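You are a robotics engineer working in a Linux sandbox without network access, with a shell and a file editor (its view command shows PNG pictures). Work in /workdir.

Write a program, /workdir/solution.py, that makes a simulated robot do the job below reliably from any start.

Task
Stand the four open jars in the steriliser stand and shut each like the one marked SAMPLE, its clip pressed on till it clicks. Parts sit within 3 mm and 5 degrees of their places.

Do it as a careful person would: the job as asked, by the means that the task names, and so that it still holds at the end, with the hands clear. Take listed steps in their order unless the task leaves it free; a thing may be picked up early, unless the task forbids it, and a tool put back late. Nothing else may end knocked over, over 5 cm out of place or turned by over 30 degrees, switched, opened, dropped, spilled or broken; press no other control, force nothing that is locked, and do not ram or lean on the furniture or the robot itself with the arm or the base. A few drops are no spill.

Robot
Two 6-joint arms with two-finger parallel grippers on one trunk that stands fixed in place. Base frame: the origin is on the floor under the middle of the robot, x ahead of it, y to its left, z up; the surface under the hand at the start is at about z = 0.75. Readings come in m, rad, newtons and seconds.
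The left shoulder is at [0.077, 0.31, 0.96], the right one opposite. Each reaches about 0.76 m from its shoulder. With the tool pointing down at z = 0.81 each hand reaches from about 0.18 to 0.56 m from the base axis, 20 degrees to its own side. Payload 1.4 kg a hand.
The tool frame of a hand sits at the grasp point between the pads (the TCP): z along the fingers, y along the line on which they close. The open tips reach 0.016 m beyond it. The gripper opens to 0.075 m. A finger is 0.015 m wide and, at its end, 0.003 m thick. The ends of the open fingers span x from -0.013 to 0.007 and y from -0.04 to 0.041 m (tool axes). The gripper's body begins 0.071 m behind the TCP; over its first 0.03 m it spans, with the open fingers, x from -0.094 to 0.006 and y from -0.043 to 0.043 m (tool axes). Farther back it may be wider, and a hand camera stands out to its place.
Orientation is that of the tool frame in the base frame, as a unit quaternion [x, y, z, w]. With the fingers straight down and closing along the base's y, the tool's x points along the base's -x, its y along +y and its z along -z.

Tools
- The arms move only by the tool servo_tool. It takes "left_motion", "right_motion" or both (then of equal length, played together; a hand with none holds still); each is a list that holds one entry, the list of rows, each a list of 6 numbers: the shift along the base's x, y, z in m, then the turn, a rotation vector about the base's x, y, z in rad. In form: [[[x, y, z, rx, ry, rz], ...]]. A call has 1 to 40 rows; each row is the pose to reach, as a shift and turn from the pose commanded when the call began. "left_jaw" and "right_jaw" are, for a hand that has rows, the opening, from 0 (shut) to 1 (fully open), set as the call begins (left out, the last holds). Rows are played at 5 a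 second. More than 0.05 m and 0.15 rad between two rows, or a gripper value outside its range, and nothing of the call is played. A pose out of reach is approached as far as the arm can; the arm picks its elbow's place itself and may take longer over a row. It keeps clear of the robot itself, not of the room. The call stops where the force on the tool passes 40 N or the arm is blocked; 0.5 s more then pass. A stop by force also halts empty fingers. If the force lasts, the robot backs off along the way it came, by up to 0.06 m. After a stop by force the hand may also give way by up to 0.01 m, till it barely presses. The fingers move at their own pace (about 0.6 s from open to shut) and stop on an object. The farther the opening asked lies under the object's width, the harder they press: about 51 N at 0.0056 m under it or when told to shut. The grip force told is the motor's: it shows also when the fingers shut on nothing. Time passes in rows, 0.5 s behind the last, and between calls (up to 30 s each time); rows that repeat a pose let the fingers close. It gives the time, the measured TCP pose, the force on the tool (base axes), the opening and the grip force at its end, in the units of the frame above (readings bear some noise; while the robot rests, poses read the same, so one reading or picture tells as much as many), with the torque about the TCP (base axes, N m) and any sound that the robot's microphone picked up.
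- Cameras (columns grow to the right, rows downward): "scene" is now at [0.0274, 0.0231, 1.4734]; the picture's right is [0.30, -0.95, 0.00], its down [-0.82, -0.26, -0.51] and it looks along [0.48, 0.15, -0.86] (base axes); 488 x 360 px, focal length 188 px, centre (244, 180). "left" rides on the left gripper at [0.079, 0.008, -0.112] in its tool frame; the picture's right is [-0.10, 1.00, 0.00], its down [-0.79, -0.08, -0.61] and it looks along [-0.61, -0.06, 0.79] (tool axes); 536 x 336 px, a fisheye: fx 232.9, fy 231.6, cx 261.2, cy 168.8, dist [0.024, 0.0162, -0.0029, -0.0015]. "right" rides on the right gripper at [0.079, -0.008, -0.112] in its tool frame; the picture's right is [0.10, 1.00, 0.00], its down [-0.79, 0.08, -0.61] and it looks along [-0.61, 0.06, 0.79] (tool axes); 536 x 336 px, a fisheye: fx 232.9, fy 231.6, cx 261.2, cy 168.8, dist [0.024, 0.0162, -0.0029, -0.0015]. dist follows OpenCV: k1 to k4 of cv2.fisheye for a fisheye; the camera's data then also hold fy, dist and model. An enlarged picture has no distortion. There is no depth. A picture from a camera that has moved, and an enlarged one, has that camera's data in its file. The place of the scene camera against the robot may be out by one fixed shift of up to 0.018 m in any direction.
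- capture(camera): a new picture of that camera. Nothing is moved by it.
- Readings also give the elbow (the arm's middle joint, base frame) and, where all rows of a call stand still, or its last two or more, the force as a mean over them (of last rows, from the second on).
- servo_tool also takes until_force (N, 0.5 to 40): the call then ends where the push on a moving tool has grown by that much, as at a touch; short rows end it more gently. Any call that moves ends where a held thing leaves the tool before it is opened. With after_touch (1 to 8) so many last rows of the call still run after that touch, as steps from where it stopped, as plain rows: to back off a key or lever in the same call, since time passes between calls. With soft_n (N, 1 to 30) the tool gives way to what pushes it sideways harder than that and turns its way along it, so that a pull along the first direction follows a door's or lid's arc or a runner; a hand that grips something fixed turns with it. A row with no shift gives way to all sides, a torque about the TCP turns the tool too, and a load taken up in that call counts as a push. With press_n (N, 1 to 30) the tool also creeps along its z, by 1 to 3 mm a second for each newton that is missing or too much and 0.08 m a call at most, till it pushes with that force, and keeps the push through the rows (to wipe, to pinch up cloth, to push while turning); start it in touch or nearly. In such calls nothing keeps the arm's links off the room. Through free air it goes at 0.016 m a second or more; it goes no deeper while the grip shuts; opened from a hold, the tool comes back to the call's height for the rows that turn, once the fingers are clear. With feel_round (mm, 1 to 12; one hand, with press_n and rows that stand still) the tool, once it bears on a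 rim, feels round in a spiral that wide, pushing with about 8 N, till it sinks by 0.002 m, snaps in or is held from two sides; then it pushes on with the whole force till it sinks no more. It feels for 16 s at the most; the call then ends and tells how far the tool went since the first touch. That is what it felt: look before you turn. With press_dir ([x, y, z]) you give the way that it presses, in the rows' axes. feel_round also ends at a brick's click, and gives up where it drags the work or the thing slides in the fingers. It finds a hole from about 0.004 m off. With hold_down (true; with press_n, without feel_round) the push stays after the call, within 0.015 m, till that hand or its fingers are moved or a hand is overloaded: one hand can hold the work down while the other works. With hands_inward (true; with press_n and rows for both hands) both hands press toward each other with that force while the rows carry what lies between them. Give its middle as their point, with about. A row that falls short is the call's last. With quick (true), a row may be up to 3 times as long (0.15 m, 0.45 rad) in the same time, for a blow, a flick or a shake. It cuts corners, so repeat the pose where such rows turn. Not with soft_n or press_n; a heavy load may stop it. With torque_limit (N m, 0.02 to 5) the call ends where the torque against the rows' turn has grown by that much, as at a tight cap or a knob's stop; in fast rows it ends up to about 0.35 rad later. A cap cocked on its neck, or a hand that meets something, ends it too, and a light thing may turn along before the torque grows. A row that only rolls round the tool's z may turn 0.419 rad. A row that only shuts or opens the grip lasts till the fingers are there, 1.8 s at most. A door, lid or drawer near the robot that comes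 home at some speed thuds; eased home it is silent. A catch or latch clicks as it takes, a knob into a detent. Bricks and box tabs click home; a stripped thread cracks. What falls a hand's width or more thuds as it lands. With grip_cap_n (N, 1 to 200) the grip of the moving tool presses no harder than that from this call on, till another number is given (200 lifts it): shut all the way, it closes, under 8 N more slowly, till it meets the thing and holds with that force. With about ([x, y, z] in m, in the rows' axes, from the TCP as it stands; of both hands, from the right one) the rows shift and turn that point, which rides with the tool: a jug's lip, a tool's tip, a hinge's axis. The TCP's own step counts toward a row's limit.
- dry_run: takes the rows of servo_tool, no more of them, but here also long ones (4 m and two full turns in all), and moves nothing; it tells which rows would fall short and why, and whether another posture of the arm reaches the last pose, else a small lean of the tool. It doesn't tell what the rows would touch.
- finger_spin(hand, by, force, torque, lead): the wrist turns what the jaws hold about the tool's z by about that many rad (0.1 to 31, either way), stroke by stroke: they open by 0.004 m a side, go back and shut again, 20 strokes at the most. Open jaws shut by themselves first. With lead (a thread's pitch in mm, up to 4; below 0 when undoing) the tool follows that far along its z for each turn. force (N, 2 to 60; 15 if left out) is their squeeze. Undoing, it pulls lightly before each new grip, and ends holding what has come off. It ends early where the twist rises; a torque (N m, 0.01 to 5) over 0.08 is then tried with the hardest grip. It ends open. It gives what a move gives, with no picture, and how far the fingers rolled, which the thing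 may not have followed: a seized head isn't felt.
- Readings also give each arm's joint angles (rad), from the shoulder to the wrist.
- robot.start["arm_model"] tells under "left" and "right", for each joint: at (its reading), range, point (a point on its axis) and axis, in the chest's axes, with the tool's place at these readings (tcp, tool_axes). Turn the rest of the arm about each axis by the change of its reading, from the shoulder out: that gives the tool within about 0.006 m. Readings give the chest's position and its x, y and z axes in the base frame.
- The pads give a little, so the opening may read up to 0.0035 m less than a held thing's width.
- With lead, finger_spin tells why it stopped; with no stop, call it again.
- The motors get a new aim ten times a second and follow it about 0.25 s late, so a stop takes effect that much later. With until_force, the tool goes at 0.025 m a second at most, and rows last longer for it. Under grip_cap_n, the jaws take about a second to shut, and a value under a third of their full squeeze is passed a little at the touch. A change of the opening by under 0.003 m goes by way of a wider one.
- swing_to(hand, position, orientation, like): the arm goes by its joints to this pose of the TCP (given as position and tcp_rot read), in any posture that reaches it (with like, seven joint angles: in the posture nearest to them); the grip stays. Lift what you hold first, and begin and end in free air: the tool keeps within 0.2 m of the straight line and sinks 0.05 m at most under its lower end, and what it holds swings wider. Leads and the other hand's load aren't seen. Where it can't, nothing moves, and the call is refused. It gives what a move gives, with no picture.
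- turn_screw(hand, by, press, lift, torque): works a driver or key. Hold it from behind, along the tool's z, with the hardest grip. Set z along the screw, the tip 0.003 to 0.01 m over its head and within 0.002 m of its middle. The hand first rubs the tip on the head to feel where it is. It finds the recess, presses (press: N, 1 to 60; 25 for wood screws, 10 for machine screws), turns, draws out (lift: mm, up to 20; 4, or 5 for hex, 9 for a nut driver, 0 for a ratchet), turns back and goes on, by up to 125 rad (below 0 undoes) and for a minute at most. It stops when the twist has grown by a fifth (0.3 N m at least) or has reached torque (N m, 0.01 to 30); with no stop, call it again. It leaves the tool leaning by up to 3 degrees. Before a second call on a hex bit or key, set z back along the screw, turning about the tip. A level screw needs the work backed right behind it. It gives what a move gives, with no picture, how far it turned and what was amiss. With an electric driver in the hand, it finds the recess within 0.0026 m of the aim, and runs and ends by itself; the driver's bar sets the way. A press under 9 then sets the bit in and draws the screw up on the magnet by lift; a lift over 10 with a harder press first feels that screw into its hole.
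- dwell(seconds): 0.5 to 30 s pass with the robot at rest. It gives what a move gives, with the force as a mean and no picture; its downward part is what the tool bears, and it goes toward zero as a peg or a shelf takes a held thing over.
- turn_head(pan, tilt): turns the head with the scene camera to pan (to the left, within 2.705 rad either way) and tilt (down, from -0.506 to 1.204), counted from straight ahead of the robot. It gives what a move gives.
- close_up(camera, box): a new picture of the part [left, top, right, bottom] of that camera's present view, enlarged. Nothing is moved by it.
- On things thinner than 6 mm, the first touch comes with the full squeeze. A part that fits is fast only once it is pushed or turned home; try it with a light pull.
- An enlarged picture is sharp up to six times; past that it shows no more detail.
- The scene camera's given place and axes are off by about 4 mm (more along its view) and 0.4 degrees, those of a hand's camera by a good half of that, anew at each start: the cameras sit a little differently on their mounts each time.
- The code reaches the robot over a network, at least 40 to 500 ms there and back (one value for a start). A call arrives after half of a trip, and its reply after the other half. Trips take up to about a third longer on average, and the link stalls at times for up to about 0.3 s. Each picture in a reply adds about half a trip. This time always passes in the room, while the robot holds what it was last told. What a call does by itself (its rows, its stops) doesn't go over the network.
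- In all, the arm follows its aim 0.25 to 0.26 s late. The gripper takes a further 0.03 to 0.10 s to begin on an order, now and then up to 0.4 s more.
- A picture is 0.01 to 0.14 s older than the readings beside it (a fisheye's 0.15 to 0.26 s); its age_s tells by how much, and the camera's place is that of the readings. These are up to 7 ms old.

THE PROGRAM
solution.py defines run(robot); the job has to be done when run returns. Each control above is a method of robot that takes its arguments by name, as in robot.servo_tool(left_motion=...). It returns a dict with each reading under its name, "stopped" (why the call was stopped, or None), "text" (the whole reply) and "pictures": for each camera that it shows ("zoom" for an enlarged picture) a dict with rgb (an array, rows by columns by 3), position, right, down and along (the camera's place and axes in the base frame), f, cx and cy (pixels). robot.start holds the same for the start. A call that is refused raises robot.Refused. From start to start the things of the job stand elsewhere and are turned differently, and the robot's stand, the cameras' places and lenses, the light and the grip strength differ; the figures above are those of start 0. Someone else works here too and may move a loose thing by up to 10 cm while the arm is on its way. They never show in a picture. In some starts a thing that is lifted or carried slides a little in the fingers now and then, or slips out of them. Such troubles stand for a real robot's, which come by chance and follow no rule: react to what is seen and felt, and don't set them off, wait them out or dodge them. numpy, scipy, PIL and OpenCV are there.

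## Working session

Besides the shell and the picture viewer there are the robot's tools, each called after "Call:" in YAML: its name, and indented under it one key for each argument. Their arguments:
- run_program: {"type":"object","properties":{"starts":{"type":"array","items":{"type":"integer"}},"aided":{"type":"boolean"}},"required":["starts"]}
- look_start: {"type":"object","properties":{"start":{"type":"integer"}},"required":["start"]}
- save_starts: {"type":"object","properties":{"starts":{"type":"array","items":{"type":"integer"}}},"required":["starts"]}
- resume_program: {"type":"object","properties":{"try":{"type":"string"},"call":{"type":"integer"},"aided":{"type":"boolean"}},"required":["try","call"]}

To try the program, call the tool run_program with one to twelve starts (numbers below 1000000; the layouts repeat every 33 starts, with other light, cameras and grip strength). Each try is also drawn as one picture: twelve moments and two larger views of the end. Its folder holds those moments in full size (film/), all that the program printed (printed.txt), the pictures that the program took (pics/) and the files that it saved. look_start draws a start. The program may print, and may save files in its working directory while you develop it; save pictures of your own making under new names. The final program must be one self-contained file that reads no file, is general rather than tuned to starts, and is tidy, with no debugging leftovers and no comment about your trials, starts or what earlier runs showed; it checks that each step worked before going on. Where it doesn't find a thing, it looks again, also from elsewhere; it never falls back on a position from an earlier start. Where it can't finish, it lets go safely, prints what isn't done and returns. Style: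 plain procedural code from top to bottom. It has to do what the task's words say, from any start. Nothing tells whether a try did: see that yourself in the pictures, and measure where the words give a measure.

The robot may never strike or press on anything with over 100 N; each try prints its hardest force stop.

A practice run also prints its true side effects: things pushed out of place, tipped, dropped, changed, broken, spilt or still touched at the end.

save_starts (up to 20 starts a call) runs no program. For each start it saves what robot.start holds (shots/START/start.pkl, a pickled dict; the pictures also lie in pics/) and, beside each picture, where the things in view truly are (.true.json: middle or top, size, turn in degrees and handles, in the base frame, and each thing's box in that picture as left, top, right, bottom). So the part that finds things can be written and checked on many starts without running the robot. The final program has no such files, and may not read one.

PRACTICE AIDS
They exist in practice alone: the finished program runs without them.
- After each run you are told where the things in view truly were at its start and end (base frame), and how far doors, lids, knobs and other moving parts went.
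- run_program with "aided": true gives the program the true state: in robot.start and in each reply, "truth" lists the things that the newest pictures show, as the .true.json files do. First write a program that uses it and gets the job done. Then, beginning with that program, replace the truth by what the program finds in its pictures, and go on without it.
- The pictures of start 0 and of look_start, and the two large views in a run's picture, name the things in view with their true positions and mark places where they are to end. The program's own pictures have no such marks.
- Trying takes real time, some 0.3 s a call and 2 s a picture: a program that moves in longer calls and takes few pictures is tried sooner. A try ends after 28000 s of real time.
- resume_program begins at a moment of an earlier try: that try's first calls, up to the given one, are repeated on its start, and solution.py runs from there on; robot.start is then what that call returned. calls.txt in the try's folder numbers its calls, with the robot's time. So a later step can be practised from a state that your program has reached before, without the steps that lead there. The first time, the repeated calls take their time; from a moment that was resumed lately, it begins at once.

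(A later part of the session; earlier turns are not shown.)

```bash
cd /workdir && cat src/40_shapes.py src/50_space.py src/60_calibration.py
```

```text
# ---------------------------------------------------------------- shapes and their edges

def unit(vectors):
    return vectors / np.maximum(np.linalg.norm(vectors, axis=-1, keepdims=True), 1e-12)


def edge(start, end, normals, seen, hidden):
    """Points along an edge, each with its direction, the normals of the two faces that meet there,
    and its weight when neither, one or both of these faces are turned to the camera."""
    count = max(1, round(np.linalg.norm(end - start) / 0.003))
    return [np.r_[start + (end - start) * (k + 0.5) / count, unit(end - start), *normals, hidden, 1, seen]
            for k in range(count)]


def turned_shape(profile, hidden=0.0, at=(0, 0), facets=48):
    """The edges of a solid of revolution; its profile runs anticlockwise in (radius, height), in mm."""
    profile = np.array(profile) / 1000
    normals = unit(np.roll(profile, -1, axis=0) - profile)[:, ::-1] * [1, -1]
    step, rows = 2 * np.pi / facets, []

    def around(vector, angle):
        return np.array([vector[0] * np.cos(angle), vector[0] * np.sin(angle), vector[1]])

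    for k, corner in enumerate(profile):
        following = profile[(k + 1) % len(profile)]
        for angle in np.arange(facets) * step:
            if corner[0] > 0:
                rows.append(np.r_[around(corner, angle), around((1, 0), angle + np.pi / 2),
                                  around(normals[k - 1], angle), around(normals[k], angle), hidden, 1, 1])
            if corner[0] > 0 and abs(normals[k][0]) > 0.5:
                rows += edge(around(corner, angle), around(following, angle),
                             [around(normals[k], angle + way * step / 2) for way in (-1, 1)], 0, 0)
    return np.array(rows) + np.r_[at, np.zeros(13)]


def bar_shape(profile, width):
    """The edges of a bar along x; its profile runs anticlockwise in (y, z), in mm."""
    profile = np.c_[np.zeros(len(profile)), profile] / 1000
    normals = np.cross(unit(np.roll(profile, -1, axis=0) - profile), [1, 0, 0])
    half, rows = np.array([width / 2000, 0, 0]), []
    for k, corner in enumerate(profile):
        rows += edge(corner - half, corner + half, [normals[k - 1], normals[k]], 1, 0)
        for end in (half, -half):
            rows += edge(corner + end, profile[(k + 1) % len(profile)] + end, [normals[k], unit(end)], 1, 0)
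    return np.array(rows)


def raised(shape, height):
    return shape + np.r_[0, 0, height, np.zeros(12)]


def mirrored(half):
    return half + [(-y, z) for y, z in half[::-1]]


def outline_shape(corners):
    """The edges along a chain of corners, in mm, that show from every side."""
    corners = np.array(corners) / 1000
    return np.array([row for pair in zip(corners, corners[1:]) for row in edge(*pair, np.zeros((2, 3)), 1, 1)])


# Each part has its origin in the middle of its underside. A ring's tab points along x, a clip spans along y.
SHAPES = {
    "jar": np.r_[turned_shape([(0, 4), (24.5, 4), (24.5, 56), (18.3, 62), (18.3, 66.5), (0, 66.5)]),
                 turned_shape([(0, 0), (25, 0), (27, 2), (27, 58.5), (29, 58.5), (29, 64.5), (21.5, 64.5),
                               (21.5, 72.5), (20, 74), (18.5, 74), (0, 66)])],
    "ring": np.r_[turned_shape([(22.5, 0), (29, 0), (29, 3), (22.5, 3)]),
                  outline_shape([(29, -4.5, 3), (37, -4.5, 3), (37, 4.5, 3), (29, 4.5, 3)])],
    "lid": np.r_[turned_shape([(0, 0), (29, 0), (29, 13), (27, 15), (0, 15)]),
                 turned_shape([(0, 0), (23.7, 0), (22.5, 9), (0, 9)])],
    "clip": np.r_[bar_shape(mirrored([(30, 28.7), (29.9, 4.7), (33.7, 0), (34.8, 1), (31.5, 5.3), (31.7, 30)]), 16),
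                  bar_shape(mirrored([(8.7, 30.2), (8.7, 41.3)]), 15.2)],
    "cup": turned_shape([(31, 0), (33.5, 0), (33.5, 22), (31, 22)]),
}
# The parts of a shut jar in their order, with the height of each over the jar's underside.
SEATS = {"jar": 0.0, "ring": 0.0645, "lid": 0.0675, "clip": 0.0537}
SHAPES["sample"] = np.concatenate([raised(SHAPES[kind], seat) for kind, seat in SEATS.items()])


def visible_edges(camera, shape, pose, cover):
    """The edge points of a shape that the picture should show: places, pixels, normals and weights."""
    sight = moved(np.linalg.inv(pose), [camera["pose"][:3, 3]]) - shape[:, :3]
    facing = ((shape[:, 6:9] * sight).sum(1) > 0).astype(int) + ((shape[:, 9:12] * sight).sum(1) > 0)
    weights = shape[np.arange(len(shape)), 12 + facing]
    points = moved(pose, shape[:, :3])
    pixels = project(camera, points)
    along = project(camera, moved(pose, shape[:, :3] + shape[:, 3:6] * 1e-4)) - pixels
    shown = (weights > 0) & (pixels > 2).all(1) & (pixels < np.array(cover.shape[::-1]) - 2).all(1)
    shown[shown] = ~cover[tuple(pixels[shown, ::-1].astype(int).T)]
    return points[shown], pixels[shown], unit(along[shown, ::-1] * [1, -1]), weights[shown]


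def edges_across(camera, pixels, normals, reach):
    """The strength and exact offset of the picture's edges on a line across each edge point."""
    if "log" not in camera:
        camera["log"] = cv2.GaussianBlur(np.log(camera["rgb"].astype(np.float32) + 25), (0, 0), 0.7)
    offsets = np.arange(-reach - 2, reach + 3)
    lines = pixels[:, None] + normals[:, None] * offsets[:, None]
    aside = normals[:, None, ::-1] * [1, -1]
    colours = np.mean([sample(camera["log"], lines + aside * k) for k in (-2.4, -1.2, 0, 1.2, 2.4)], axis=0)
    slope = np.linalg.norm(colours[:, 2:] - colours[:, :-2], axis=-1)
    before, here, after = slope[:, :-2], slope[:, 1:-1], slope[:, 2:]
    peak = (here > before) & (here >= after)
    exact = offsets[2:-2] + peak * 0.5 * (after - before) / np.maximum(2 * here - before - after, 1e-6)
    return peak * here**2 / (here**2 + 0.08**2), exact


def edge_support(camera, shape, pose, cover, slack=1.2):
    """The share of a shape's edges that the picture confirms at this pose."""
    _, pixels, normals, weights = visible_edges(camera, shape, pose, cover)
    if len(pixels) < 12:
        return 0.0
    strength, exact = edges_across(camera, pixels, normals, int(3 * slack))
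    return np.average((strength * np.exp(-0.5 * (exact / slack)**2)).max(1), weights=weights)


def align(camera, shape, guess, frame, spread, cover, centre, scatter, count):
    """Pull the edges of a shape onto those of the picture from many starting points round a centre.
    Poses count in units of the spread, from the guess, in the frame's axes. Gives the best few."""
    def pose_at(values):
        return frame @ as_pose(values * spread) @ np.linalg.inv(frame) @ guess

    points, pixels, normals, weights = visible_edges(camera, shape, pose_at(centre), cover)
    if len(pixels) < 12:
        return []
    nudges = pose_at(centre + np.eye(6) * 1e-3) @ np.linalg.inv(pose_at(centre))
    slopes = ((project(camera, moved(nudges, points)) - pixels) * normals).sum(-1).T * 1e3
    reach = int(np.clip(2.5 * scatter * np.linalg.norm(slopes, axis=1).max(), 6, 60))
    strength, exact = edges_across(camera, pixels, normals, reach)
    strongest = np.argsort(-strength, axis=1)[:, :max(4, reach // 2)]
    strength, exact = (np.take_along_axis(table, strongest, 1) for table in (strength, exact))
    gaps = exact[:, None, :] - np.arange(-reach, reach + 1)[:, None]
    squares = (slopes[:, :, None] * slopes[:, None, :]).reshape(-1, 36)
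    steps = np.random.default_rng(0).normal(0, scatter, (count, 6))
    steps[0], rows = 0, np.arange(len(pixels))
    for slack in (5, 3, 2, 1.2) if count > 1 else (2, 1.2):
        pull = strength[:, None, :] * np.exp(-0.5 * (gaps / slack)**2)
        match, nearest = pull.max(2), np.take_along_axis(exact, pull.argmax(2), 1)
        for _ in range(4):
            columns = np.clip(np.rint(steps @ slopes.T) + reach, 0, 2 * reach).astype(int)
            trust = match[rows, columns] * weights * 0.15 / slack**2
            steps = np.linalg.solve((trust @ squares).reshape(-1, 6, 6) + np.eye(6),
                                    ((trust * nearest[rows, columns]) @ slopes - centre)[..., None])[..., 0]
    merit = match[rows, columns] @ weights / weights.sum() - 0.005 * ((centre + steps)**2).sum(1)
    best = []
    for step in steps[np.argsort(-merit)]:
        if len(best) < 4 and all(np.abs(slopes @ (step - other)).mean() > 1.5 for other in best):
            best.append(step)
    return [(centre + step, pose_at(centre + step)) for step in best]


def fit_shape(camera, shape, guess, frame, spread, cover=None):
    """The pose near the guess at which a shape's edges match the picture best, and how well they do.
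    The spread tells how far the guess may be off, as a shift and a turn in the frame's axes."""
    cover = np.zeros(camera["rgb"].shape[:2], bool) if cover is None else cover
    problem = (camera, shape, guess, frame, np.array(spread), cover)
    results = [(-1.0, guess, 0.0)]
    for values, pose in align(*problem, np.zeros(6), 1.0, 120):
        for scatter, count in ((0.25, 20), (0.0, 1)):
            values, pose = (align(*problem, values, scatter, count) or [(values, pose)])[0]
        support = edge_support(camera, shape, pose, cover)
        results.append((support - 0.005 * values @ values, pose, support))
    return max(results, key=lambda result: result[0])[1:]


# ---------------------------------------------------------------- free space

TABLE, BOARD, PLATE = 0.75, 0.762, 0.765
CELL, CLEARANCE = 0.002, 0.035
MAP_X, MAP_Y = np.arange(0.0, 0.9, CELL), np.arange(-0.7, 0.8, CELL)
# Sections of a finger in the tool frame: z, x of its back, and its thickness.
FINGER = np.array([(0.015, -0.006, 0.003), (0.0, -0.018, 0.007), (-0.02, -0.037, 0.012),
                   (-0.04, -0.06, 0.022), (-0.056, -0.096, 0.03)])
FINGER_FRONT = 0.006


def finger_points(opening, side):
    levels = np.r_[FINGER[0, 0], 0.008, np.arange(0, -0.057, -0.014)]
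    backs, thicknesses = (np.interp(-levels, -FINGER[:, 0], FINGER[:, k]) for k in (1, 2))
    return np.array([(x, side * (opening / 2 + y), z) for z, back, thickness in zip(levels, backs, thicknesses)
                     for x in np.linspace(back, FINGER_FRONT, 3) for y in (0, thickness)])


def hand_points(opening):
    """Points on the fingers, the palm, the wrist and the camera, in the tool frame."""
    palm = [(x, y, -0.062) for x in (-0.094, -0.069, -0.044, -0.019, 0.006) for y in (-0.045, -0.015, 0.015, 0.045)]
    body = [(x, y, -0.088) for x in (-0.094, -0.069, -0.044, -0.019, 0.006) for y in (-0.043, 0.043)]
    wrist = [(-0.044 + x, y, z) for x, y in ((-0.031, 0), (0, -0.031), (0, 0.031), (0.031, -0.02), (0.031, 0.02))
             for z in (-0.115, -0.15, -0.24)]
    camera = [(x, y, z) for x, z in ((0.068, -0.118), (0.085, -0.1), (0.11, -0.118)) for y in (-0.024, 0, 0.024)]
    return np.r_[finger_points(opening, 1), finger_points(opening, -1), palm, body, wrist, camera]


def cells_of(points):
    cells = np.rint((points[..., :2] - [MAP_X[0], MAP_Y[0]]) / CELL).astype(int)
    return np.clip(cells, 0, [len(MAP_X) - 1, len(MAP_Y) - 1])


def height_at(heights, points):
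    cells = cells_of(points)
    return heights[cells[..., 0], cells[..., 1]]


def add_block(heights, points):
    """Raise the height map to the top of these points, all over their outline."""
    block = np.zeros_like(heights)
    cv2.fillConvexPoly(block, cv2.convexHull(cells_of(points)[:, ::-1].astype(np.int32)), points[:, 2].max())
    np.maximum(heights, block, out=heights)


def widened(heights, margin):
    size = 2 * round(margin / CELL) + 1
    return cv2.dilate(heights, cv2.getStructuringElement(cv2.MORPH_ELLIPSE, (size, size)))


def travel(robot, arm, goal, heights, load=np.zeros((0, 3)), opening=None):
    """Rise, cross over everything in the height map and come down at the goal joints; False if that fails."""
    arm["goal"] = goal
    line = np.linspace(arm["joints"], goal, int(np.abs(goal - arm["joints"]).max() / 0.05) + 2)
    poses = np.array([tool_pose(arm, joints) for joints in line])
    points = moved(poses, np.r_[hand_points(FULL_OPENING), load])
    climb = (height_at(widened(heights, 0.034), points) + CLEARANCE - points[..., 2]).max(axis=1)
    poses[:, 2, 3] = np.maximum(poses[:, 2, 3], (poses[:, 2, 3] + climb).max())
    path = np.clip(joints_for(arm, poses, STRETCHED), JOINT_LOW, JOINT_HIGH)
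    if np.abs(path[0] - arm["joints"]).max() > 0.01 and not play(robot, arm, legs_between(arm, arm["joints"], path[0])):
        return False
    if not play(robot, arm, leg(arm, arm["command"], path, 6), opening):
        return False
    anchor(robot, arm, arm["command"])
    return arrive(robot, arm, goal)


def park(robot, arm, heights):
    """Take the hand to the side, out of the scene camera's view and the other arm's way."""
    pose = shift(0.18, 0.48 * arm["side"], 1.0) @ turn("z", arm["side"]) @ DOWN
    for _ in range(4):
        if np.linalg.norm(step_between(tool_pose(arm), pose)[:3]) < 0.05:
            break
        travel(robot, arm, joints_for(arm, pose[None])[0], heights)


# ---------------------------------------------------------------- calibration on the stand

HOLE_PITCH = 0.01194
CUP_PLACES = [(x, y) for x in (0.048, -0.048) for y in (0.048, -0.048)]
PLATE_SHAPE = turned_shape([(0, -3), (108, -3), (108, 0), (0, 0)], facets=96)
STAND_SHAPE = np.concatenate([PLATE_SHAPE] + [SHAPES["cup"] + np.r_[place, np.zeros(13)] for place in CUP_PLACES])
FINGERTIP_OUTLINE = np.array([(6, 7.5, -10), (6, 5.8, 0), (6, 3, 15), (6, 0, 15), (-4.5, 0, 15), (-13, 0, 6),
                              (-19, 0, -2), (-25.5, 0, -12)])


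def find_holes(camera, stand, reach):
    """The places of small round dark spots at the level of the stand's plate, in the stand's frame."""
    fine = 0.0005
    axis = np.arange(-reach, reach, fine)
    grey = camera["rgb"].astype(np.float32).mean(axis=2)
    top = cv2.GaussianBlur(sample(grey, project(camera, moved(stand, level_grid(axis, axis, 0.0)))), (0, 0), 1)
    ground = cv2.morphologyEx(top, cv2.MORPH_CLOSE, cv2.getStructuringElement(cv2.MORPH_ELLIPSE, (17, 17)))
    dark = 1 - top / (ground + 1)
    _, labels, boxes, _ = cv2.connectedComponentsWithStats((dark > 0.25).astype(np.uint8))
    spots = []
    for label, (left, up, width, height, area) in enumerate(boxes):
        if 20 < area < 130 and area > 0.62 * width * height and max(width, height) < 1.45 * min(width, height):
            window = np.s_[up:up + height, left:left + width]
            weights = (labels[window] == label) * np.clip(dark[window] - 0.25, 0, 0.2)
            spots.append((np.mgrid[window] * weights).sum(axis=(1, 2)) / weights.sum())
    return np.reshape(spots, (-1, 2)) * fine - reach


def number_holes(spots):
    """Grid numbers for the spots, counted from one in their midst, and which spots lie on the grid."""
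    distances, neighbours = cKDTree(spots).query(spots, 5)
    regular = (np.abs(distances[:, 1:] / HOLE_PITCH - 1) < 0.25).all(axis=1)
    if regular.sum() < 4:
        return spots, np.zeros(len(spots), bool)
    away = np.linalg.norm(spots - np.median(spots[regular], axis=0), axis=1)
    first = np.argmin(np.where(regular, away, np.inf))
    links = (spots[neighbours[first, 1:]] - spots[first]) @ [1, 1j]
    numbers = (spots - spots[first]) @ [1, 1j] / (links**4).mean()**0.25
    numbers, away = np.c_[numbers.real, numbers.imag], np.linalg.norm(spots - spots[first], axis=1)
    for radius, slack in ((0.022, 0.3), (0.035, 0.2), (0.05, 0.15), (0.08, 0.12), (0.2, 0.1), (0.2, 0.06)):
        good = (away < radius) & (np.abs(numbers - np.rint(numbers)).max(axis=1) < slack)
        mapping = cv2.findHomography(spots[good], np.rint(numbers[good]))[0] if good.sum() > 4 else None
        if mapping is None:
            return spots, np.zeros(len(spots), bool)
        numbers = cv2.perspectiveTransform(spots[None], mapping)[0]
    return np.rint(numbers), good


def sight_stand(camera, stand):
    """The camera's pose in the stand's frame, from the holes and the cups; None if they don't show."""
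    spots = find_holes(camera, stand, 0.15)
    numbers, good = number_holes(spots) if len(spots) >= 30 else (spots, np.zeros(0, bool))
    if good.sum() < 30:
        return None
    pixels = project(camera, moved(stand, np.c_[spots[good], np.zeros(good.sum())]))
    numbers = numbers[good] + np.rint((spots[good] / HOLE_PITCH - numbers[good]).mean(axis=0))
    holes, rough = np.c_[numbers * HOLE_PITCH, np.zeros(len(numbers))], np.linalg.inv(stand) @ camera["pose"]
    solution = least_squares(lambda step: (project(dict(camera, pose=as_pose(step) @ rough), holes) - pixels).ravel(),
                             np.zeros(6), loss="cauchy", f_scale=0.2, x_scale=0.01)
    seen, cover = dict(camera, pose=as_pose(solution.x) @ rough), np.zeros(camera["rgb"].shape[:2], bool)
    middles = [shift(i * HOLE_PITCH, j * HOLE_PITCH) for i in range(-5, 6) for j in range(-5, 6)]
    supports = [edge_support(seen, STAND_SHAPE, middle, cover, slack=1.5) for middle in middles]
    return np.linalg.inv(middles[np.argmax(supports)]) @ seen["pose"] if max(supports) > 0.4 else None


def stand_by_holes(camera, stand):
    """The stand's pose as a few of its holes show it, if that is within half their pitch; else None."""
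    spots = find_holes(camera, stand, 0.105)
    if len(spots) < 8:
        return None
    phase = np.angle(np.exp(2j * np.pi * spots / HOLE_PITCH).mean(axis=0)) / (2 * np.pi)
    holes = np.c_[np.rint(spots / HOLE_PITCH - phase) * HOLE_PITCH, np.zeros(len(spots))]
    pixels = project(camera, moved(stand, np.c_[spots, np.zeros(len(spots))]))
    spread = np.array([0.01, 0.01, 0.006, 0.007, 0.007, 0.007])

    def errors(values):
        return np.r_[(project(camera, moved(stand @ as_pose(values * spread), holes)) - pixels).ravel() / 0.3, values]

    solution = least_squares(errors, np.r_[phase * HOLE_PITCH, np.zeros(4)] / spread, loss="cauchy")
    matched = np.abs(solution.fun[:-6]).reshape(-1, 2).max(axis=1) < 3
    step = solution.x * spread
    step[:2] -= np.rint(step[:2] / HOLE_PITCH) * HOLE_PITCH
    return stand @ as_pose(step) if matched.sum() >= max(8, 0.6 * len(spots)) else None


def tints(camera):
    """How much redder than green and how much greener than blue each pixel is."""
    logs = np.log(cv2.GaussianBlur(camera["rgb"].astype(np.float32), (0, 0), 1) + 12)
    return logs[..., :2] - logs[..., 1:]


def colour_cast(camera, stand):
    """The tints that a camera gives to the stand's grey steel, where that is neither dark nor burnt out."""
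    line = np.linspace(-0.1, 0.1, 100)
    steel = project(camera, moved(stand, np.r_[np.outer(line, [1, 0, 0]), np.outer(line, [0, 1, 0])]))
    ranked = np.argsort(np.abs(sample(camera["rgb"], steel[None])[0].mean(axis=1) - 170))
    return np.median(sample(tints(camera), steel[None, ranked[:100]])[0], axis=0)


def viewpoints(arm, point):
    """Joints from which the hand camera sees a point well, each unlike those before it."""
    way = point - arm["base"]
    facing = shift(*arm["base"][:2]) @ turn("z", np.arctan2(way[1], way[0]))
    poses = np.array([facing @ shift(out, aside, z) @ turn("z", heading) @ turn("y", -lean) @ DOWN
                      for out in np.arange(0.22, 0.66, 0.04) for aside in (-0.1, 0, 0.1) for z in (0.93, 0.99)
                      for heading in (-0.7, -0.35, 0, 0.35, 0.7) for lean in (-0.3, 0, 0.3, 0.55, 0.75)])
    joints, cameras = joints_for(arm, poses), poses @ arm["mount"]
    sight = point - cameras[:, :3, 3]
    local = np.einsum("nij,ni->nj", cameras[:, :3, :3], unit(sight))
    good = ((room_in_joints(joints) > 0.15) & (unit(sight)[:, 2] < -0.55) & (np.linalg.norm(sight, axis=1) < 0.42)
            & (np.abs(local[:, 0]) < 0.25) & (local[:, 1] < -0.1) & (local[:, 1] > -0.45) & (poses[:, 0, 3] > 0.27))
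    if not good.any():
        return []
    joints = joints[good]
    chosen = [joints[np.argmin(np.linalg.norm(joints - np.median(joints, axis=0), axis=1))]]
    for _ in range(9):
        chosen.append(joints[np.argmax(cKDTree(chosen).query(joints)[0])])
    return chosen


def fit_arm(arm, stand, views, mount):
    """Set the arm's joint offsets, origin and camera mount so that they explain its views of the stand."""
    spread = np.array([8, 5, 5, 35, 35, 35, 18, 15, 3, 0.4, 0.4, 0.4, 4, 4, 4]) / 1000

    def errors(values):
        arm["offsets"], arm["origin"], step = np.split(values * spread, [6, 9])
        arm["mount"] = as_pose(step) @ mount
        misses = [step_between(stand, tool_pose(arm, joints) @ arm["mount"] @ np.linalg.inv(seen))
                  for joints, seen in views]
        return np.r_[(np.array(misses) / [6e-4, 6e-4, 8e-4, 2e-3, 2e-3, 2e-3]).ravel(), values]

    errors(least_squares(errors, np.zeros(15), loss="soft_l1", f_scale=3).x)


def mount_by_fingertips(robot, arm):
    """The hand camera's pose in the tool frame, from where it sees the open fingers; None if it doesn't."""
    camera = dict(hand_view(robot, arm, tool_pose(arm)[:3, 3], 0.058), pose=arm["mount"])
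    outline = FINGERTIP_OUTLINE + [0, arm["opening"] * 500, 0]
    shape = np.r_[outline_shape(outline), outline_shape(outline * [1, -1, 1])]
    fingers, support = fit_shape(camera, shape, np.eye(4), np.eye(4), [0.003, 0.003, 0.004, 0, 0, 0])
    return np.linalg.inv(fingers) @ arm["mount"] if support > 0.65 else None


def calibrate(robot, arm, stand, heights):
    """Find where the arm truly stands against its readings; False if it cannot see enough for that."""
    mount, views = None, []
    for joints in viewpoints(arm, stand[:3, 3]):
        travel(robot, arm, joints, heights, opening=FULL_OPENING)
        if mount is None:
            mount = mount_by_fingertips(robot, arm)
        camera = hand_view(robot, arm, stand[:3, 3], 0.125)
        seen = sight_stand(camera, stand)
        if seen is not None:
            views.append((arm["joints"], seen))
            arm["cast"] = colour_cast(dict(camera, pose=stand @ seen), stand)
        if views and mount is not None:
            fit_arm(arm, stand, views, mount)
            if len(views) >= 5:
                break
    return mount is not None and len(views) >= 3
```

```bash
cd /workdir && cat src/65_survey.py
```

```text
# ---------------------------------------------------------------- finding things

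SURVEY_FOCAL = 800
WORK_MIDDLE = np.array([0.43, 0.1, BOARD])
BOARD_HALF = (0.165, 0.43)
RACK_TOP = BOARD + 0.014
EVERY_YAW = np.radians(np.arange(0, 360, 15))
QUARTERS = np.array([turn("z", yaw) for yaw in EVERY_YAW[::6]])
# The ways a thing can rest: its turn from upright, the height of its landmark, the yaws that differ,
# and by how many steps its coloured patch may then be off the landmark.
RESTS = {
    "sample": [(0, 0.113, EVERY_YAW[:12], 0)],
    "clip": [(0, 0.036, EVERY_YAW[:12], 0), (np.pi / 2, 0.008, EVERY_YAW, 0), (np.pi, 0.006, EVERY_YAW[:12], 0)],
    "ring": [(0, 0.0015, EVERY_YAW, 0), (0.44, 0.014, EVERY_YAW, 1)],
    "lid": [(0, 0.008, [0], 0), (0.42, 0.014, [0, np.pi], 0)],
    "jar": [(0, 0.036, [0], 4), (np.radians(88), 0.028, EVERY_YAW, 1)],
}
# The landmark is the middle of a thing's coloured patch: its height in the thing, and the patch's radii.
LANDMARKS = {"sample": (0.0897, 0, 0.008), "clip": (0.036, 0, 0.008), "ring": (0.0015, 0.022, 0.029),
             "lid": (0.008, 0, 0.024), "jar": (0.036, 0, 0.028)}
LEAST_COLOUR = {"sample": 0.12, "clip": 0.04, "ring": 0.12, "lid": 0.3, "jar": 0.12}
LEAST_SUPPORT = {"sample": 0.38, "clip": 0.5, "ring": 0.62, "lid": 0.35, "jar": 0.48}


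def overview(robot, scene):
    """One sharp picture of the whole work area, put together from six enlarged ones."""
    size = np.array(scene["rgb"].shape[1::-1])
    half = size / 2 * scene["f"] / SURVEY_FOCAL
    middle = project(scene, WORK_MIDDLE)
    tiles = [close_up(robot, "scene", scene, scene["pose"], middle + half * [i, j] * 0.98, half)
             for i in (-2, 0, 2) for j in (-1, 1)]
    return stitched(tiles)


def stitched(tiles):
    """One camera from enlarged pictures that share a pose and a focal length."""
    size = np.array(tiles[0]["rgb"].shape[1::-1])
    centres = np.array([tile["centre"] / tile["f"] * SURVEY_FOCAL for tile in tiles])
    centre = centres.max(axis=0)
    width, height = np.ceil(centre - centres.min(axis=0) + size).astype(int)
    pixels = np.dstack(np.meshgrid(np.arange(width), np.arange(height))) + 0.5
    total, weights = np.zeros((height, width, 3)), np.zeros((height, width, 1))
    for tile in tiles:
        inside = (pixels - centre) / SURVEY_FOCAL * tile["f"] + tile["centre"]
        weight = np.maximum(np.minimum(inside, size - inside).min(axis=2, keepdims=True), 1e-3)
        total += sample(tile["rgb"], inside) * weight
        weights += weight
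    return {"pose": tiles[0]["pose"], "f": SURVEY_FOCAL, "centre": centre, "rgb": (total / weights).astype(np.float32)}


def from_above(camera, image, height):
    """An image of the camera, laid out like the height map on the level at this height."""
    return sample(image.astype(np.float32), project(camera, level_grid(MAP_X, MAP_Y, height)))


def colour_masks(camera, cast):
    red, yellow = np.moveaxis(tints(camera) - cast, 2, 0)
    grey = cv2.GaussianBlur(camera["rgb"].astype(np.float32).mean(axis=2), (0, 0), 1)
    mottled = (np.hypot(*np.gradient(np.log(grey + 25))) > 0.04) & (red > 0.1)
    knob = (red < -0.07) & (yellow < -0.17) & (red + yellow < -0.34)
    return {"sample": knob, "clip": knob, "ring": (red > 0.5) & (yellow > 0.3),
            "lid": (red < -0.04) & (np.abs(yellow - 0.09) < 0.13) & (grey < 225), "jar": (red > 0.4) | mottled}


def box_corners(half_x, half_y, low, high):
    return np.array([(x, y, z) for x in (-half_x, half_x) for y in (-half_y, half_y) for z in (low, high)])


ROBOT_SLAB = box_corners(0.17, 0.46, 0, 0.866)


def find_board(camera, stand):
    """The pose of the board's top: the rectangle that is least yellow against the table round it."""
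    yellow, best = from_above(camera, tints(camera)[..., 1], BOARD), (-np.inf, None)
    offsets = level_grid(np.arange(-100, 101) * CELL, np.arange(-230, 231) * CELL, 0.0)
    for yaw in np.radians(np.arange(-4, 4.1, 0.5)):
        outside = (np.abs(moved(turn("z", -yaw), offsets)[..., :2]) - BOARD_HALF).max(axis=-1)
        scores = cv2.filter2D(yellow, -1, np.clip(outside / CELL, -1, 1) * (np.abs(outside) < 0.012))
        scores[np.abs(MAP_X - stand[0, 3]) > 0.15] = scores[:, np.abs(MAP_Y - stand[1, 3]) > 0.2] = -np.inf
        i, j = np.unravel_index(np.argmax(scores), scores.shape)
        best = max(best, (scores[i, j], shift(MAP_X[i], MAP_Y[j], BOARD) @ turn("z", yaw)), key=lambda pair: pair[0])
    return best[1]


def silhouettes(camera, clouds):
    """The pixels that the hulls of these clouds of points hide."""
    cover = np.zeros(camera["rgb"].shape[:2], np.uint8)
    for points in clouds:
        cv2.fillConvexPoly(cover, cv2.convexHull(np.clip(project(camera, points), -9e3, 9e3).astype(np.int32)), 1)
    return cv2.dilate(cover, np.ones((5, 5))) > 0


def points_of(thing):
    return moved(thing["pose"], SHAPES[thing["kind"]][:, :3])


def landmark(thing):
    return moved(thing["pose"], [[0, 0, LANDMARKS[thing["kind"]][0]]])[0]


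def is_among(thing, others, distance):
    return any(np.linalg.norm(landmark(thing) - landmark(other)) < distance
               for other in others if other["kind"] == thing["kind"])


def in_front(camera, clouds, point):
    """The clouds of points that stand nearer to the camera than this point."""
    foot = camera["pose"][:2, 3]
    return [cloud for cloud in clouds if np.linalg.norm(cloud[:, :2].mean(axis=0) - foot) < np.linalg.norm(point[:2] - foot)]


def patches(camera, mask, kind):
    """The pixels at which a mask looks most like the coloured patch of this kind, best first."""
    _, inner, outer = LANDMARKS[kind]
    level = BOARD + RESTS[kind][-1][1]
    away = np.hypot(*np.mgrid[-15:16, -15:16]) * CELL
    kernel = ((away >= inner) & (away <= outer)).astype(np.float32)
    scores = cv2.filter2D(from_above(camera, np.pad(mask[1:-1, 1:-1], 1), level), -1, kernel / kernel.sum())
    scores = cv2.GaussianBlur(scores, (0, 0), 0.6 * (outer - inner) / CELL / 2)
    scores[(MAP_X < 0.17) | (MAP_X > 0.765)] = scores[:, np.abs(MAP_Y - WORK_MIDDLE[1]) > 0.6] = 0
    cells = np.argwhere((scores == widened(scores, 0.024)) & (scores > LEAST_COLOUR[kind]))
    cells = cells[np.argsort(-scores[tuple(cells.T)])][:9]
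    return project(camera, np.c_[MAP_X[cells[:, 0]], MAP_Y[cells[:, 1]], np.full(len(cells), level)])


def refit(camera, thing, reach, cover, tilt=0.1):
    """The thing as the picture shows it, looked for within about this reach of where it is thought to be."""
    pose, support = fit_shape(camera, SHAPES[thing["kind"]], thing["pose"], shift(*landmark(thing)),
                              [reach, reach, reach * 0.7, tilt, tilt, 0.1], cover)
    return dict(thing, pose=pose, support=support)


def floor_under(camera, pixel, height, ground):
    """The level of the ground on which a landmark of this height rests, if the pixel shows it."""
    levels = np.arange(0.86, TABLE - 0.002, -0.001)
    places = on_level(camera, np.tile(pixel, (len(levels), 1)), levels[:, None] + height)
    return levels[np.argmax(height_at(ground, places) >= levels - 0.0005)]


def slid(camera, thing, lift):
    """The thing moved along its line of sight till it is this much higher."""
    ray = camera["pose"][:3, 3] - landmark(thing)
    return dict(thing, pose=shift(*ray / ray[2] * lift) @ thing["pose"])


def recognise(camera, kind, pixel, grounds, cover):
    """The thing of this kind that best explains the picture round a coloured patch, on any of the grounds."""
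    fits = []
    for tilt, height, yaws, count in RESTS[kind]:
        steps = np.arange(-count, count + 1) * (0.011 if tilt else 0.006)
        for floor in {floor_under(camera, pixel, height, ground) for ground in grounds}:
            place = on_level(camera, pixel[None], floor + height)[0]
            poses = [shift(*place + [x, y, 0]) @ turn("z", yaw) @ turn("y", tilt) @ shift(z=-LANDMARKS[kind][0])
                     for yaw in yaws for x, y in product(steps, steps)]
            poses.sort(key=lambda pose: -edge_support(camera, SHAPES[kind], pose, cover, slack=2.5))
            fits += [refit(camera, {"kind": kind, "pose": pose}, 0.004, cover) for pose in poses[:3]]
    thing = max(fits, key=lambda thing: thing["support"])
    return slid(camera, thing, max(sunk_by(thing, grounds[0], 0.03), 0))


def rough_stand(camera):
    """A first guess at the stand's pose, from where the picture shows a regular grid of holes."""
    spots = find_holes(camera, shift(*WORK_MIDDLE[:2], PLATE), 0.33)
    if len(spots) < 30:
        return None
    distances, neighbours = cKDTree(spots).query(spots, 3)
    regular = (np.abs(distances[:, 1:] / HOLE_PITCH - 1) < 0.15).all(axis=1)
    if regular.sum() < 15:
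        return None
    links = (spots[neighbours[regular, 1]] - spots[regular]) @ [1, 1j]
    return shift(*WORK_MIDDLE[:2] + np.median(spots[regular], axis=0), PLATE) @ turn("z", np.angle((links**4).sum()) / 4)


def level(pose, height):
    """The pose set upright at this height."""
    return shift(*pose[:2, 3], height) @ turn("z", np.arctan2(pose[1, 0], pose[0, 0]))


def first_look(robot):
    """The scene camera, the stand and the board, placed so that they agree; None if the stand doesn't show."""
    for pan in (0.0, 0.3, -0.3):
        robot.turn_head(pan=pan, tilt=1.03)
        scene = camera_of(robot.capture(camera="scene")["pictures"]["scene"])
        view = overview(robot, scene)
        stand = rough_stand(view)
        seen = None if stand is None else sight_stand(scene_view(robot, scene, stand[:3, 3], 1100), stand)
        if seen is not None:
            stand = level(scene["pose"] @ np.linalg.inv(seen), PLATE)
            scene["pose"] = view["pose"] = stand @ seen
            return {"scene": scene, "cast": colour_cast(view, stand), "stand": stand, "board": find_board(view, stand),
                    "fixtures": {}, "things": [], "stacks": [[] for _ in CUP_PLACES], "disproved": [],
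                    "lost": WORK_MIDDLE, "unfound": 0}
    return None


def follow_stand(world, view):
    """Note where the stand is now, and its stacks with it, for it is loose."""
    rough = rough_stand(view)
    seen = None if rough is None else sight_stand(view, rough)
    if seen is not None:
        stand = level(view["pose"] @ np.linalg.inv(seen), PLATE)
        stand = max((stand @ quarter for quarter in QUARTERS), key=lambda pose: pose[:3, 0] @ world["stand"][:3, 0])
        for part in sum(world["stacks"], []):
            part["pose"] = stand @ np.linalg.inv(world["stand"]) @ part["pose"]
        world["stand"] = stand


def ground_of(world, blocks=()):
    """The height map of the table, the board and the stand's plate, with these blocks on them."""
    heights = np.full((len(MAP_X), len(MAP_Y)), TABLE, np.float32)
    for block in (moved(world["board"], box_corners(*BOARD_HALF, 0, 0)), moved(world["stand"], PLATE_SHAPE[:, :3]), *blocks):
        add_block(heights, block)
    return heights


def sunk_by(thing, ground, limit):
    """How far a thing would have to rise to rest on the ground; 0 if that is beyond the limit either way."""
    points = points_of(thing)
    depth = (-height_at(widened(-ground, 0.004), points) - points[:, 2]).max()
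    return depth if abs(depth) < limit else 0.0


def blocks_of(world, without):
    """The fixtures, the stand's cups and handles and all things but these, each as a cloud of points."""
    blocks = list(world["fixtures"].values())
    for corner in world["stand"] @ QUARTERS:
        blocks += [moved(corner @ shift(*CUP_PLACES[0]), SHAPES["cup"][:, :3]),
                   moved(corner @ shift(x=0.103), box_corners(0.009, 0.024, 0, 0.04))]
    return blocks + [points_of(thing) for thing in sum(world["stacks"], world["things"])
                     if not any(thing is other for other in without)]


def heights_of(world, without=()):
    """The height map of everything that is known, but for these things."""
    return ground_of(world, [ROBOT_SLAB, *blocks_of(world, without)])


def grounds_of(world):
    """The height maps of what a loose thing may lie on: with the fixtures, with the stacks too, and with neither."""
    return [ground_of(world, blocks) for blocks in (world["fixtures"].values(), blocks_of(world, world["things"]), ())]


def loose_parts(world):
    return [thing for thing in world["things"] if thing["kind"] != "sample"]


def wanted(world, kind):
    """How many things of this kind are still to be found; one that the fingers missed twice doesn't count."""
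    known = sum(thing["kind"] == kind and thing["missed"] < 2 for thing in sum(world["stacks"], world["things"]))
    return max((1 if kind == "sample" else len(CUP_PLACES)) - known, 0)


def note_fixtures(world, camera):
    """Take the block under the sample and the rack under a row of rings into the height map."""
    fixtures = world["fixtures"]
    for thing in world["things"]:
        if thing["kind"] == "sample":
            fixtures["block"] = moved(shift(*thing["pose"][:2, 3]), box_corners(0.042, 0.042, BOARD, 0.786))
    rings = [thing for thing in world["things"] if thing["kind"] == "ring"]
    if len(rings) > 2 and "rack" not in fixtures:
        racked = [slid(camera, ring, RACK_TOP - ring["pose"][2, 3]) for ring in rings]
        places = moved(np.linalg.inv(world["board"]), [landmark(ring) for ring in racked])
        in_row = np.abs(places[:, 1] - np.median(places[:, 1])) < 0.012
        if in_row.sum() > 2:
            fixtures["rack"] = moved(world["board"] @ shift(y=np.median(places[:, 1])),
                                     box_corners(BOARD_HALF[0], 0.018, 0, RACK_TOP - BOARD))
            for index in np.flatnonzero(in_row):
                rings[index]["pose"] = racked[index]["pose"]


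def find_things(world, camera, cast, hidden=()):
    """Add to the world the things that it lacks and the picture shows, but for what has been disproved."""
    masks = colour_masks(camera, cast)
    for kind in RESTS:
        if wanted(world, kind) > 0:
            known, fixtures = [*map(points_of, sum(world["stacks"], world["things"]))], world["fixtures"].values()
            mask = masks[kind] & ~silhouettes(camera, [*hidden, *known, *(fixtures if kind == "jar" else [])])
            grounds, found = grounds_of(world), []
            for pixel in patches(camera, mask, kind):
                cover = silhouettes(camera, [*hidden, *in_front(camera, known, on_level(camera, pixel[None], BOARD)[0])])
                found.append(recognise(camera, kind, pixel, grounds, cover))
            found.sort(key=lambda thing: -thing["support"] - 0.2 * mask[silhouettes(camera, [points_of(thing)])].mean())
            for thing in found:
                new = not (is_among(thing, world["things"], 0.025) or is_among(thing, world["disproved"], 0.012))
                if wanted(world, kind) > 0 and thing["support"] > LEAST_SUPPORT[kind] and new:
                    world["things"].append(dict(thing, missed=0, doubtful=thing["support"] < LEAST_SUPPORT[kind] + 0.1))
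            note_fixtures(world, camera)
```

```bash
cd /workdir && cat src/70_plan.py
```

```text
# ---------------------------------------------------------------- choosing holds

HOVER = 0.04
EXTRA_MOVE = 4.0
PUSH_GAP = 0.014
SHOULDER_ROOM = 0.068
RAIL_OFFSET = 0.013


def holds(place, pinch, width, leans, spins=EVERY_YAW, twist=0.0, room=0.02, **traits):
    """Ways to hold a part: the point of the tool that pinch gives for each lean comes to this place in the part.
    Each has the tool's pose in the part's frame for all the spins that come to the same. The traits are
    play: how far from the width the fingers may come to rest;
    thin: whether the fingertips have to touch what the part lies on;
    slews: the yaws and tilts by which a light part may be taken askew, for the fingers to turn it square;
    upright: whether the hold only works on a part that stands;
    seats: whether the camera measures the part well enough in it to seat it. The others serve to fetch it."""
    return [{"pinch": shift(*pinch(lean)), "width": width, "opening": min(width + room, FULL_OPENING), "spins": spins,
             "tools": np.array([turn("z", spin) @ shift(*place) @ turn("y", -lean) @ turn("z", twist) @ DOWN
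                                @ np.linalg.inv(shift(*pinch(lean))) for spin in spins]),
             "cost": 0.0, "play": 0.003, "thin": False, "slews": [(0, 0)], "upright": False, "seats": False, **traits}
            for lean in np.radians(leans)]


def pad(depth):
    return lambda lean: (0, 0, depth)


def fingertip(lean):
    """The point level with the lowest corner of a leaning finger, a little way in from that corner."""
    x = 0.003 * np.tanh(4 * lean)
    return x, 0, 0.015 + (0.006 - abs(x)) * np.tan(abs(lean))


LEANS = [*range(-30, 40, 5), *range(40, 66, 2)]
FAR_LEANS = range(36, 66, 2)
ALONG, ACROSS = (0, np.pi), (np.pi / 2, -np.pi / 2)
OFF_TAB = np.radians(np.arange(30, 331, 6))
SLANTS = np.radians([32, 49, -32, -49])
SLEWS = [(0, 0), (0.26, 0), (-0.26, 0)]
TIPPED = [(yaw, tilt) for yaw, _ in SLEWS for tilt in (0, 0.45, -0.45, 0.55, -0.55, 0.65, -0.65)]
KNOB = {"slews": SLEWS, "upright": True}
# The dearer holds turn a part over, take a far one by its near edge, or twist the hand to keep its camera up.
HOLDS = {
    "jar": [*holds((0, 0, 0.0605), pad(0.007), 0.057, LEANS, seats=True),
            *holds((0, 0, 0.036), pad(0.004), 0.055, range(-140, 141, 10), cost=1, seats=True),
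            *holds((0, 0, 0.014), pad(0.008), 0.053, range(110, 146, 5), cost=3)],
    "ring": [hold for side in (1, -1) for hold in holds((0, 0.0257 * side, 0), fingertip, 0.0052, LEANS,
                                                        OFF_TAB - side * np.pi / 2, room=0.012, thin=True, seats=True)],
    "lid": [*holds((0, 0, 0.0095), pad(0.01), 0.057, LEANS, seats=True),
            *holds((-0.006, 0, 0.01), pad(0.013), 0.056, FAR_LEANS[:8], cost=2),
            *holds((-0.011, 0, 0.01), pad(0.013), 0.055, FAR_LEANS[4:8], np.radians(np.arange(0, 360, 5)), cost=8)],
    "clip": [*holds((0, 0, 0.0385), pad(0.01), 0.017, LEANS, ALONG, seats=True, **KNOB),
             *holds((0, 0, 0.037), pad(0.01), 0.015, LEANS, ACROSS, cost=0.5, **KNOB),
             *holds((0, 0, 0.018), pad(0.008), 0.066, range(-180, 180, 10), ALONG, cost=2, play=0.006, slews=SLEWS),
             *holds((-0.004, 0, 0.0385), pad(0.013), 0.017, FAR_LEANS, ALONG, cost=3, **KNOB),
             *holds((-0.024, 0, 0.027), pad(0.01), 0.0155, FAR_LEANS, ACROSS, cost=3, **KNOB),
             *(hold for slant in SLANTS for hold in holds((0, 0, 0.0385), pad(0.01), 0.022, LEANS[6::2],
                                                          slant + ALONG, cost=3, upright=True)),
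             *(hold for twist in ACROSS for hold in holds((0, 0, 0.035), pad(0.009), 0.012, [90], ALONG, twist, 0.04,
                                                          cost=5, slews=TIPPED))],
}
# A lid that no hold reaches is pushed along the table with the shut fingertips.
PUSHES = [hold for twist in (0, *ACROSS)
          for hold in holds((0, 0, 0.006), pad(0.016), 0.0, range(20, 60, 5), twist=twist)]


def margins_of(heights):
    """The height map widened by the room that a hand must have, and by the room that it should have."""
    return widened(heights, 0.004), widened(heights, 0.012)


def tool_costs(arm, tools, opening, margins):
    """How awkward each pose of the tool is; infinite where it is out of reach or the hand would hit something."""
    costs = np.full(len(tools), np.inf)
    near = np.linalg.norm(tools[:, :2, 3] - arm["base"][:2], axis=1) < 0.75
    chosen = np.flatnonzero(near & (tools[:, 2, 2] < -0.4))
    if len(chosen) == 0:
        return costs
    joints = joints_for(arm, tools[chosen])
    room = np.minimum(room_in_joints(joints), room_in_joints(joints_for(arm, shift(z=HOVER) @ tools[chosen])))
    chosen, joints, room = chosen[room > 0.06], joints[room > 0.06], room[room > 0.06]
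    hand, sight = hand_points(opening), moved(tools[chosen], np.linspace([0.03, 0, 0], arm["mount"][:3, 3], 6)[1:-1])
    points = moved(tools[chosen], hand)
    tight, loose = (points[..., 2] - height_at(heights, points) for heights in margins)
    cramped = (loose < np.clip(-hand[:, 2] * 0.2, -0.002, 0.012)).any(axis=1)
    blind = (sight[..., 2] + 0.012 < height_at(margins[0], sight)).any(axis=1)
    lean = np.arccos(np.clip(-tools[chosen, 2, 2], -1, 1))
    awkward = (lean / 0.6)**2 + (joints[:, 4] / 0.7)**2 + (joints[:, 5] / 1.3)**2 + np.maximum(0.25 - room, 0) * 10
    for miss in arm["misses"]:
        awkward += 2 * np.exp(-((joints - miss)**2).sum(axis=1) / 0.1)
    free = (tight.min(axis=1) > -0.002) & (np.linalg.norm(points[..., :2] - arm["base"][:2], axis=2).min(axis=1) > SHOULDER_ROOM)
    costs[chosen] = np.where(free, awkward + 2 * cramped + 4 * blind, np.inf)
    return costs


def hold_costs(arm, hold, poses, margins):
    """How awkward a hold is for each of these poses of a part (rows) in each of its spins (columns)."""
    costs = tool_costs(arm, (poses[:, None] @ hold["tools"]).reshape(-1, 4, 4), hold["opening"], margins)
    costs = costs.reshape(len(poses), len(hold["tools"])) + hold["cost"] / 2
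    return np.where(hold["upright"] & (poses[:, 2, 2:3] < 0.7), np.inf, costs)


def cost_table(arms, kind, poses, margins):
    """The least cost for each of these poses of a part (rows) with each arm and hold (columns)."""
    return np.array([hold_costs(arm, hold, poses, margins).min(axis=1) for arm in arms for hold in HOLDS[kind]]).T


def rail_costs(hold, pose):
    """How badly the inner fingertip misses the rails of the rack in each spin of a hold on a ring.
    Between the rails the fingers would grip the rack, and outside them they would tip the ring."""
    corners = [(2 * hold["pinch"][0, 3], side * hold["opening"] / 2, 0.015) for side in (1, -1)]
    aside = np.abs(moved(pose @ hold["tools"], corners)[..., 1] - pose[1, 3]).min(axis=1)
    return ((aside - RAIL_OFFSET) / 0.002)**2


def best_grip(arm, hold, pose, margins):
    """The cost of taking a part with this hold, the tool's pose for it, and the part's pose in the fingers."""
    pinch = shift(*(hold["tools"][0] @ hold["pinch"])[:3, 3])
    pivot = shift(*(pose @ pinch)[:3, 3])
    slewed = np.array([pivot @ turn("z", yaw) @ np.linalg.inv(pivot) @ pose @ pinch @ turn("y", tilt) @ np.linalg.inv(pinch)
                       for yaw, tilt in hold["slews"]])
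    costs = hold_costs(arm, hold, slewed, margins) + (np.square(hold["slews"]) @ [11, 2])[:, None]
    if hold["thin"]:
        costs += np.minimum(rail_costs(hold, pose), 3)
    slew, spin = np.unravel_index(np.argmin(costs), costs.shape)
    tool = hold["tools"][spin]
    return costs[slew, spin], slewed[slew] @ tool, np.linalg.inv(tool)


def taking_costs(arms, thing, margins):
    return np.array([best_grip(arm, hold, thing["pose"], margins)[0] for arm in arms for hold in HOLDS[thing["kind"]]])


def resting_poses(world, thing, heights):
    """Poses on free spots of the board in which a part can wait for another hold or the other hand."""
    kind = thing["kind"]
    spots = moved(world["board"], level_grid(np.arange(-0.12, 0.13, 0.03), np.arange(-0.36, 0.37, 0.03), 0.0))
    spots = spots[height_at(widened(heights, 0.05), spots) < BOARD + 0.001]
    rests = RESTS[kind][:2 if kind == "clip" or kind == "jar" and thing["pose"][2, 2] < 0.7 else 1]
    return np.array([shift(*spot) @ shift(z=height) @ turn("z", yaw) @ turn("y", tilt) @ shift(z=-LANDMARKS[kind][0])
                     for tilt, height, yaws, _ in rests for yaw in (yaws[:1] if kind == "ring" else yaws)
                     for spot in spots]).reshape(-1, 4, 4)


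def first_move(arms, thing, taking, poses, table, onward, detours):
    """The first move on a thing's cheapest way. The table tells the costs of holding it at each pose (row),
    and onward what it costs to leave it there; so many times it may be put down on the way."""
    for _ in range(detours):
        onward = np.minimum(onward, (table + (table + onward[:, None]).min(axis=0)).min(axis=1) + EXTRA_MOVE)
    totals = taking + table + onward[:, None]
    row, column = np.unravel_index(np.argmin(totals), totals.shape)
    arm, hold = divmod(column, len(HOLDS[thing["kind"]]))
    return {"cost": totals[row, column] + 3 * thing["missed"], "least": taking.min(), "thing": thing, "arm": arms[arm],
            "hold": HOLDS[thing["kind"]][hold], "goal": poses[row], "stack": None, "row": row}


def seat_poses(world, cup, kind):
    """The poses in which the next part may sit on a stack; a clip keeps clear of the ring's tab."""
    stack = world["stacks"][cup]
    seat = shift(*(stack[0]["pose"] if stack else world["stand"] @ shift(*CUP_PLACES[cup]))[:2, 3], PLATE + SEATS[kind])
    poses = np.array([seat @ turn("z", yaw) for yaw in (EVERY_YAW[:12] if kind == "clip" else [0])])
    return poses[np.abs(poses[:, :3, 1] @ stack[1]["pose"][:3, 0]) < 0.8] if kind == "clip" else poses


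def strays_at(world, cup):
    """The loose things that lie on a cup or its stack, the topmost first."""
    centre = (world["stand"] @ shift(*CUP_PLACES[cup]))[:2, 3]
    strays = [thing for thing in world["things"] if np.linalg.norm(points_of(thing)[:, :2] - centre, axis=1).min() < 0.03]
    return sorted(strays, key=lambda thing: -landmark(thing)[2])


def plan_seating(arms, world, cup, kind):
    """The next move that brings a part of this kind to this cup; None if there is no way."""
    seats, strays = seat_poses(world, cup, kind), strays_at(world, cup)
    if len(strays) > 1 or strays and strays[0]["kind"] != kind:
        return plan_fetching(arms, world, strays[0])
    seating = 1.5 * cost_table(arms, kind, seats, margins_of(heights_of(world, world["stacks"][cup] + strays)))
    seating[:, [not hold["seats"] for _ in arms for hold in HOLDS[kind]]] = np.inf
    for detours in (0, 3):
        moves = []
        for thing in strays or [thing for thing in world["things"] if thing["kind"] == kind]:
            heights = heights_of(world, [thing])
            margins = margins_of(heights)
            rests = resting_poses(world, thing, heights) if detours else seats[:0]
            table = np.r_[seating, cost_table(arms, kind, rests, margins)]
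            onward = np.r_[np.zeros(len(seats)), np.full(len(rests), np.inf)]
            taking = taking_costs(arms, thing, margins)
            moves.append(first_move(arms, thing, taking, np.r_[seats, rests], table, onward, detours))
        moves = [move for move in moves if np.isfinite(move["cost"])]
        move = min(moves, key=lambda move: move["cost"] - move["least"], default=None)
        if move and move["cost"] - move["least"] < seating.min() + EXTRA_MOVE:
            break
    return dict(move, stack=world["stacks"][cup]) if move and move["row"] < len(seats) else move


def with_full_stacks(world, heights):
    heights = heights.copy()
    for place in CUP_PLACES:
        add_block(heights, moved(world["stand"] @ shift(*place), SHAPES["sample"][:, :3]))
    return heights


def plan_pushing(arms, world, lid):
    """The move that pushes a lid over level ground toward where a hold reaches it; None if there is none."""
    heights, pose, moves = heights_of(world, [lid]), lid["pose"], []
    margins, with_lid, rim = margins_of(heights), margins_of(heights_of(world)), points_of(lid)[::5]
    for way in (turn("z", yaw)[:3, 0] for yaw in EVERY_YAW):
        lengths = np.arange(0.01, 0.12, 0.01)
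        clear = height_at(heights, rim + np.outer(lengths, way)[:, None]).max(axis=1) < landmark(lid)[2]
        lengths = lengths[np.cumprod(clear) > 0]
        goals = np.reshape([shift(*way * length) @ pose for length in lengths], (-1, 4, 4))
        onward = cost_table(arms, "lid", goals, margins).min(axis=1) + 50 * lengths
        if np.isfinite(onward).any():
            stroke = way * min(lengths[np.argmin(onward)], 0.035)
            for arm, touch in product(arms, PUSHES):
                tools = shift(*-way * (0.029 + PUSH_GAP)) @ pose @ touch["tools"]
                costs = (tool_costs(arm, tools, 0.0, with_lid) + 2 * onward.min()
                         + tool_costs(arm, shift(*stroke + way * PUSH_GAP) @ tools, 0.0, margins))
                hold = dict(touch, opening=0.0, tools=np.linalg.inv(pose) @ tools[[np.argmin(costs)]])
                moves.append({"cost": costs.min(), "thing": lid, "arm": arm, "hold": hold,
                              "goal": shift(*stroke) @ pose, "stack": None})
    return min((move for move in moves if np.isfinite(move["cost"])), key=lambda move: move["cost"], default=None)


def plan_fetching(arms, world, thing):
    """The next move that brings a thing to a free spot where the hands get at it well; None if there is none."""
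    heights = heights_of(world, [thing])
    margins, rests = margins_of(with_full_stacks(world, heights)), resting_poses(world, thing, heights)
    rests = rests[np.linalg.norm(rests[:, :2, 3] - thing["pose"][:2, 3], axis=1) > 0.07]
    if len(rests) == 0:
        return None
    table = cost_table(arms, thing["kind"], rests, margins)
    onward = np.minimum(table.reshape(len(rests), len(arms), -1).min(axis=2), EXTRA_MOVE).sum(axis=1)
    onward[rests[:, 2, 2] < 0.7] = np.inf
    move = first_move(arms, thing, taking_costs(arms, thing, margins_of(heights)), rests, table, onward, 3)
    if np.isfinite(move["cost"]):
        return move
    return plan_pushing(arms, world, thing) if thing["kind"] == "lid" else None


def plan_clearing(arms, world, thing):
    """The next move that fetches a thing, or else a neighbour that may be in the way; None if there is none."""
    near = [other for other in loose_parts(world) if is_near(other["pose"], thing["pose"], 0.09, np.inf)]
    near.sort(key=lambda other: np.linalg.norm(landmark(other) - landmark(thing)))
    return next(filter(None, (plan_fetching(arms, world, other) for other in near)), None)


def will_be_shut_in(arms, world, thing):
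    """Whether a thing will be out of reach once the stand is full, or much harder to get at than before."""
    heights = heights_of(world, world["things"])
    now, later = (taking_costs(arms, thing, margins_of(map_)).min() for map_ in (heights, with_full_stacks(world, heights)))
    return later >= now + 2.5
```

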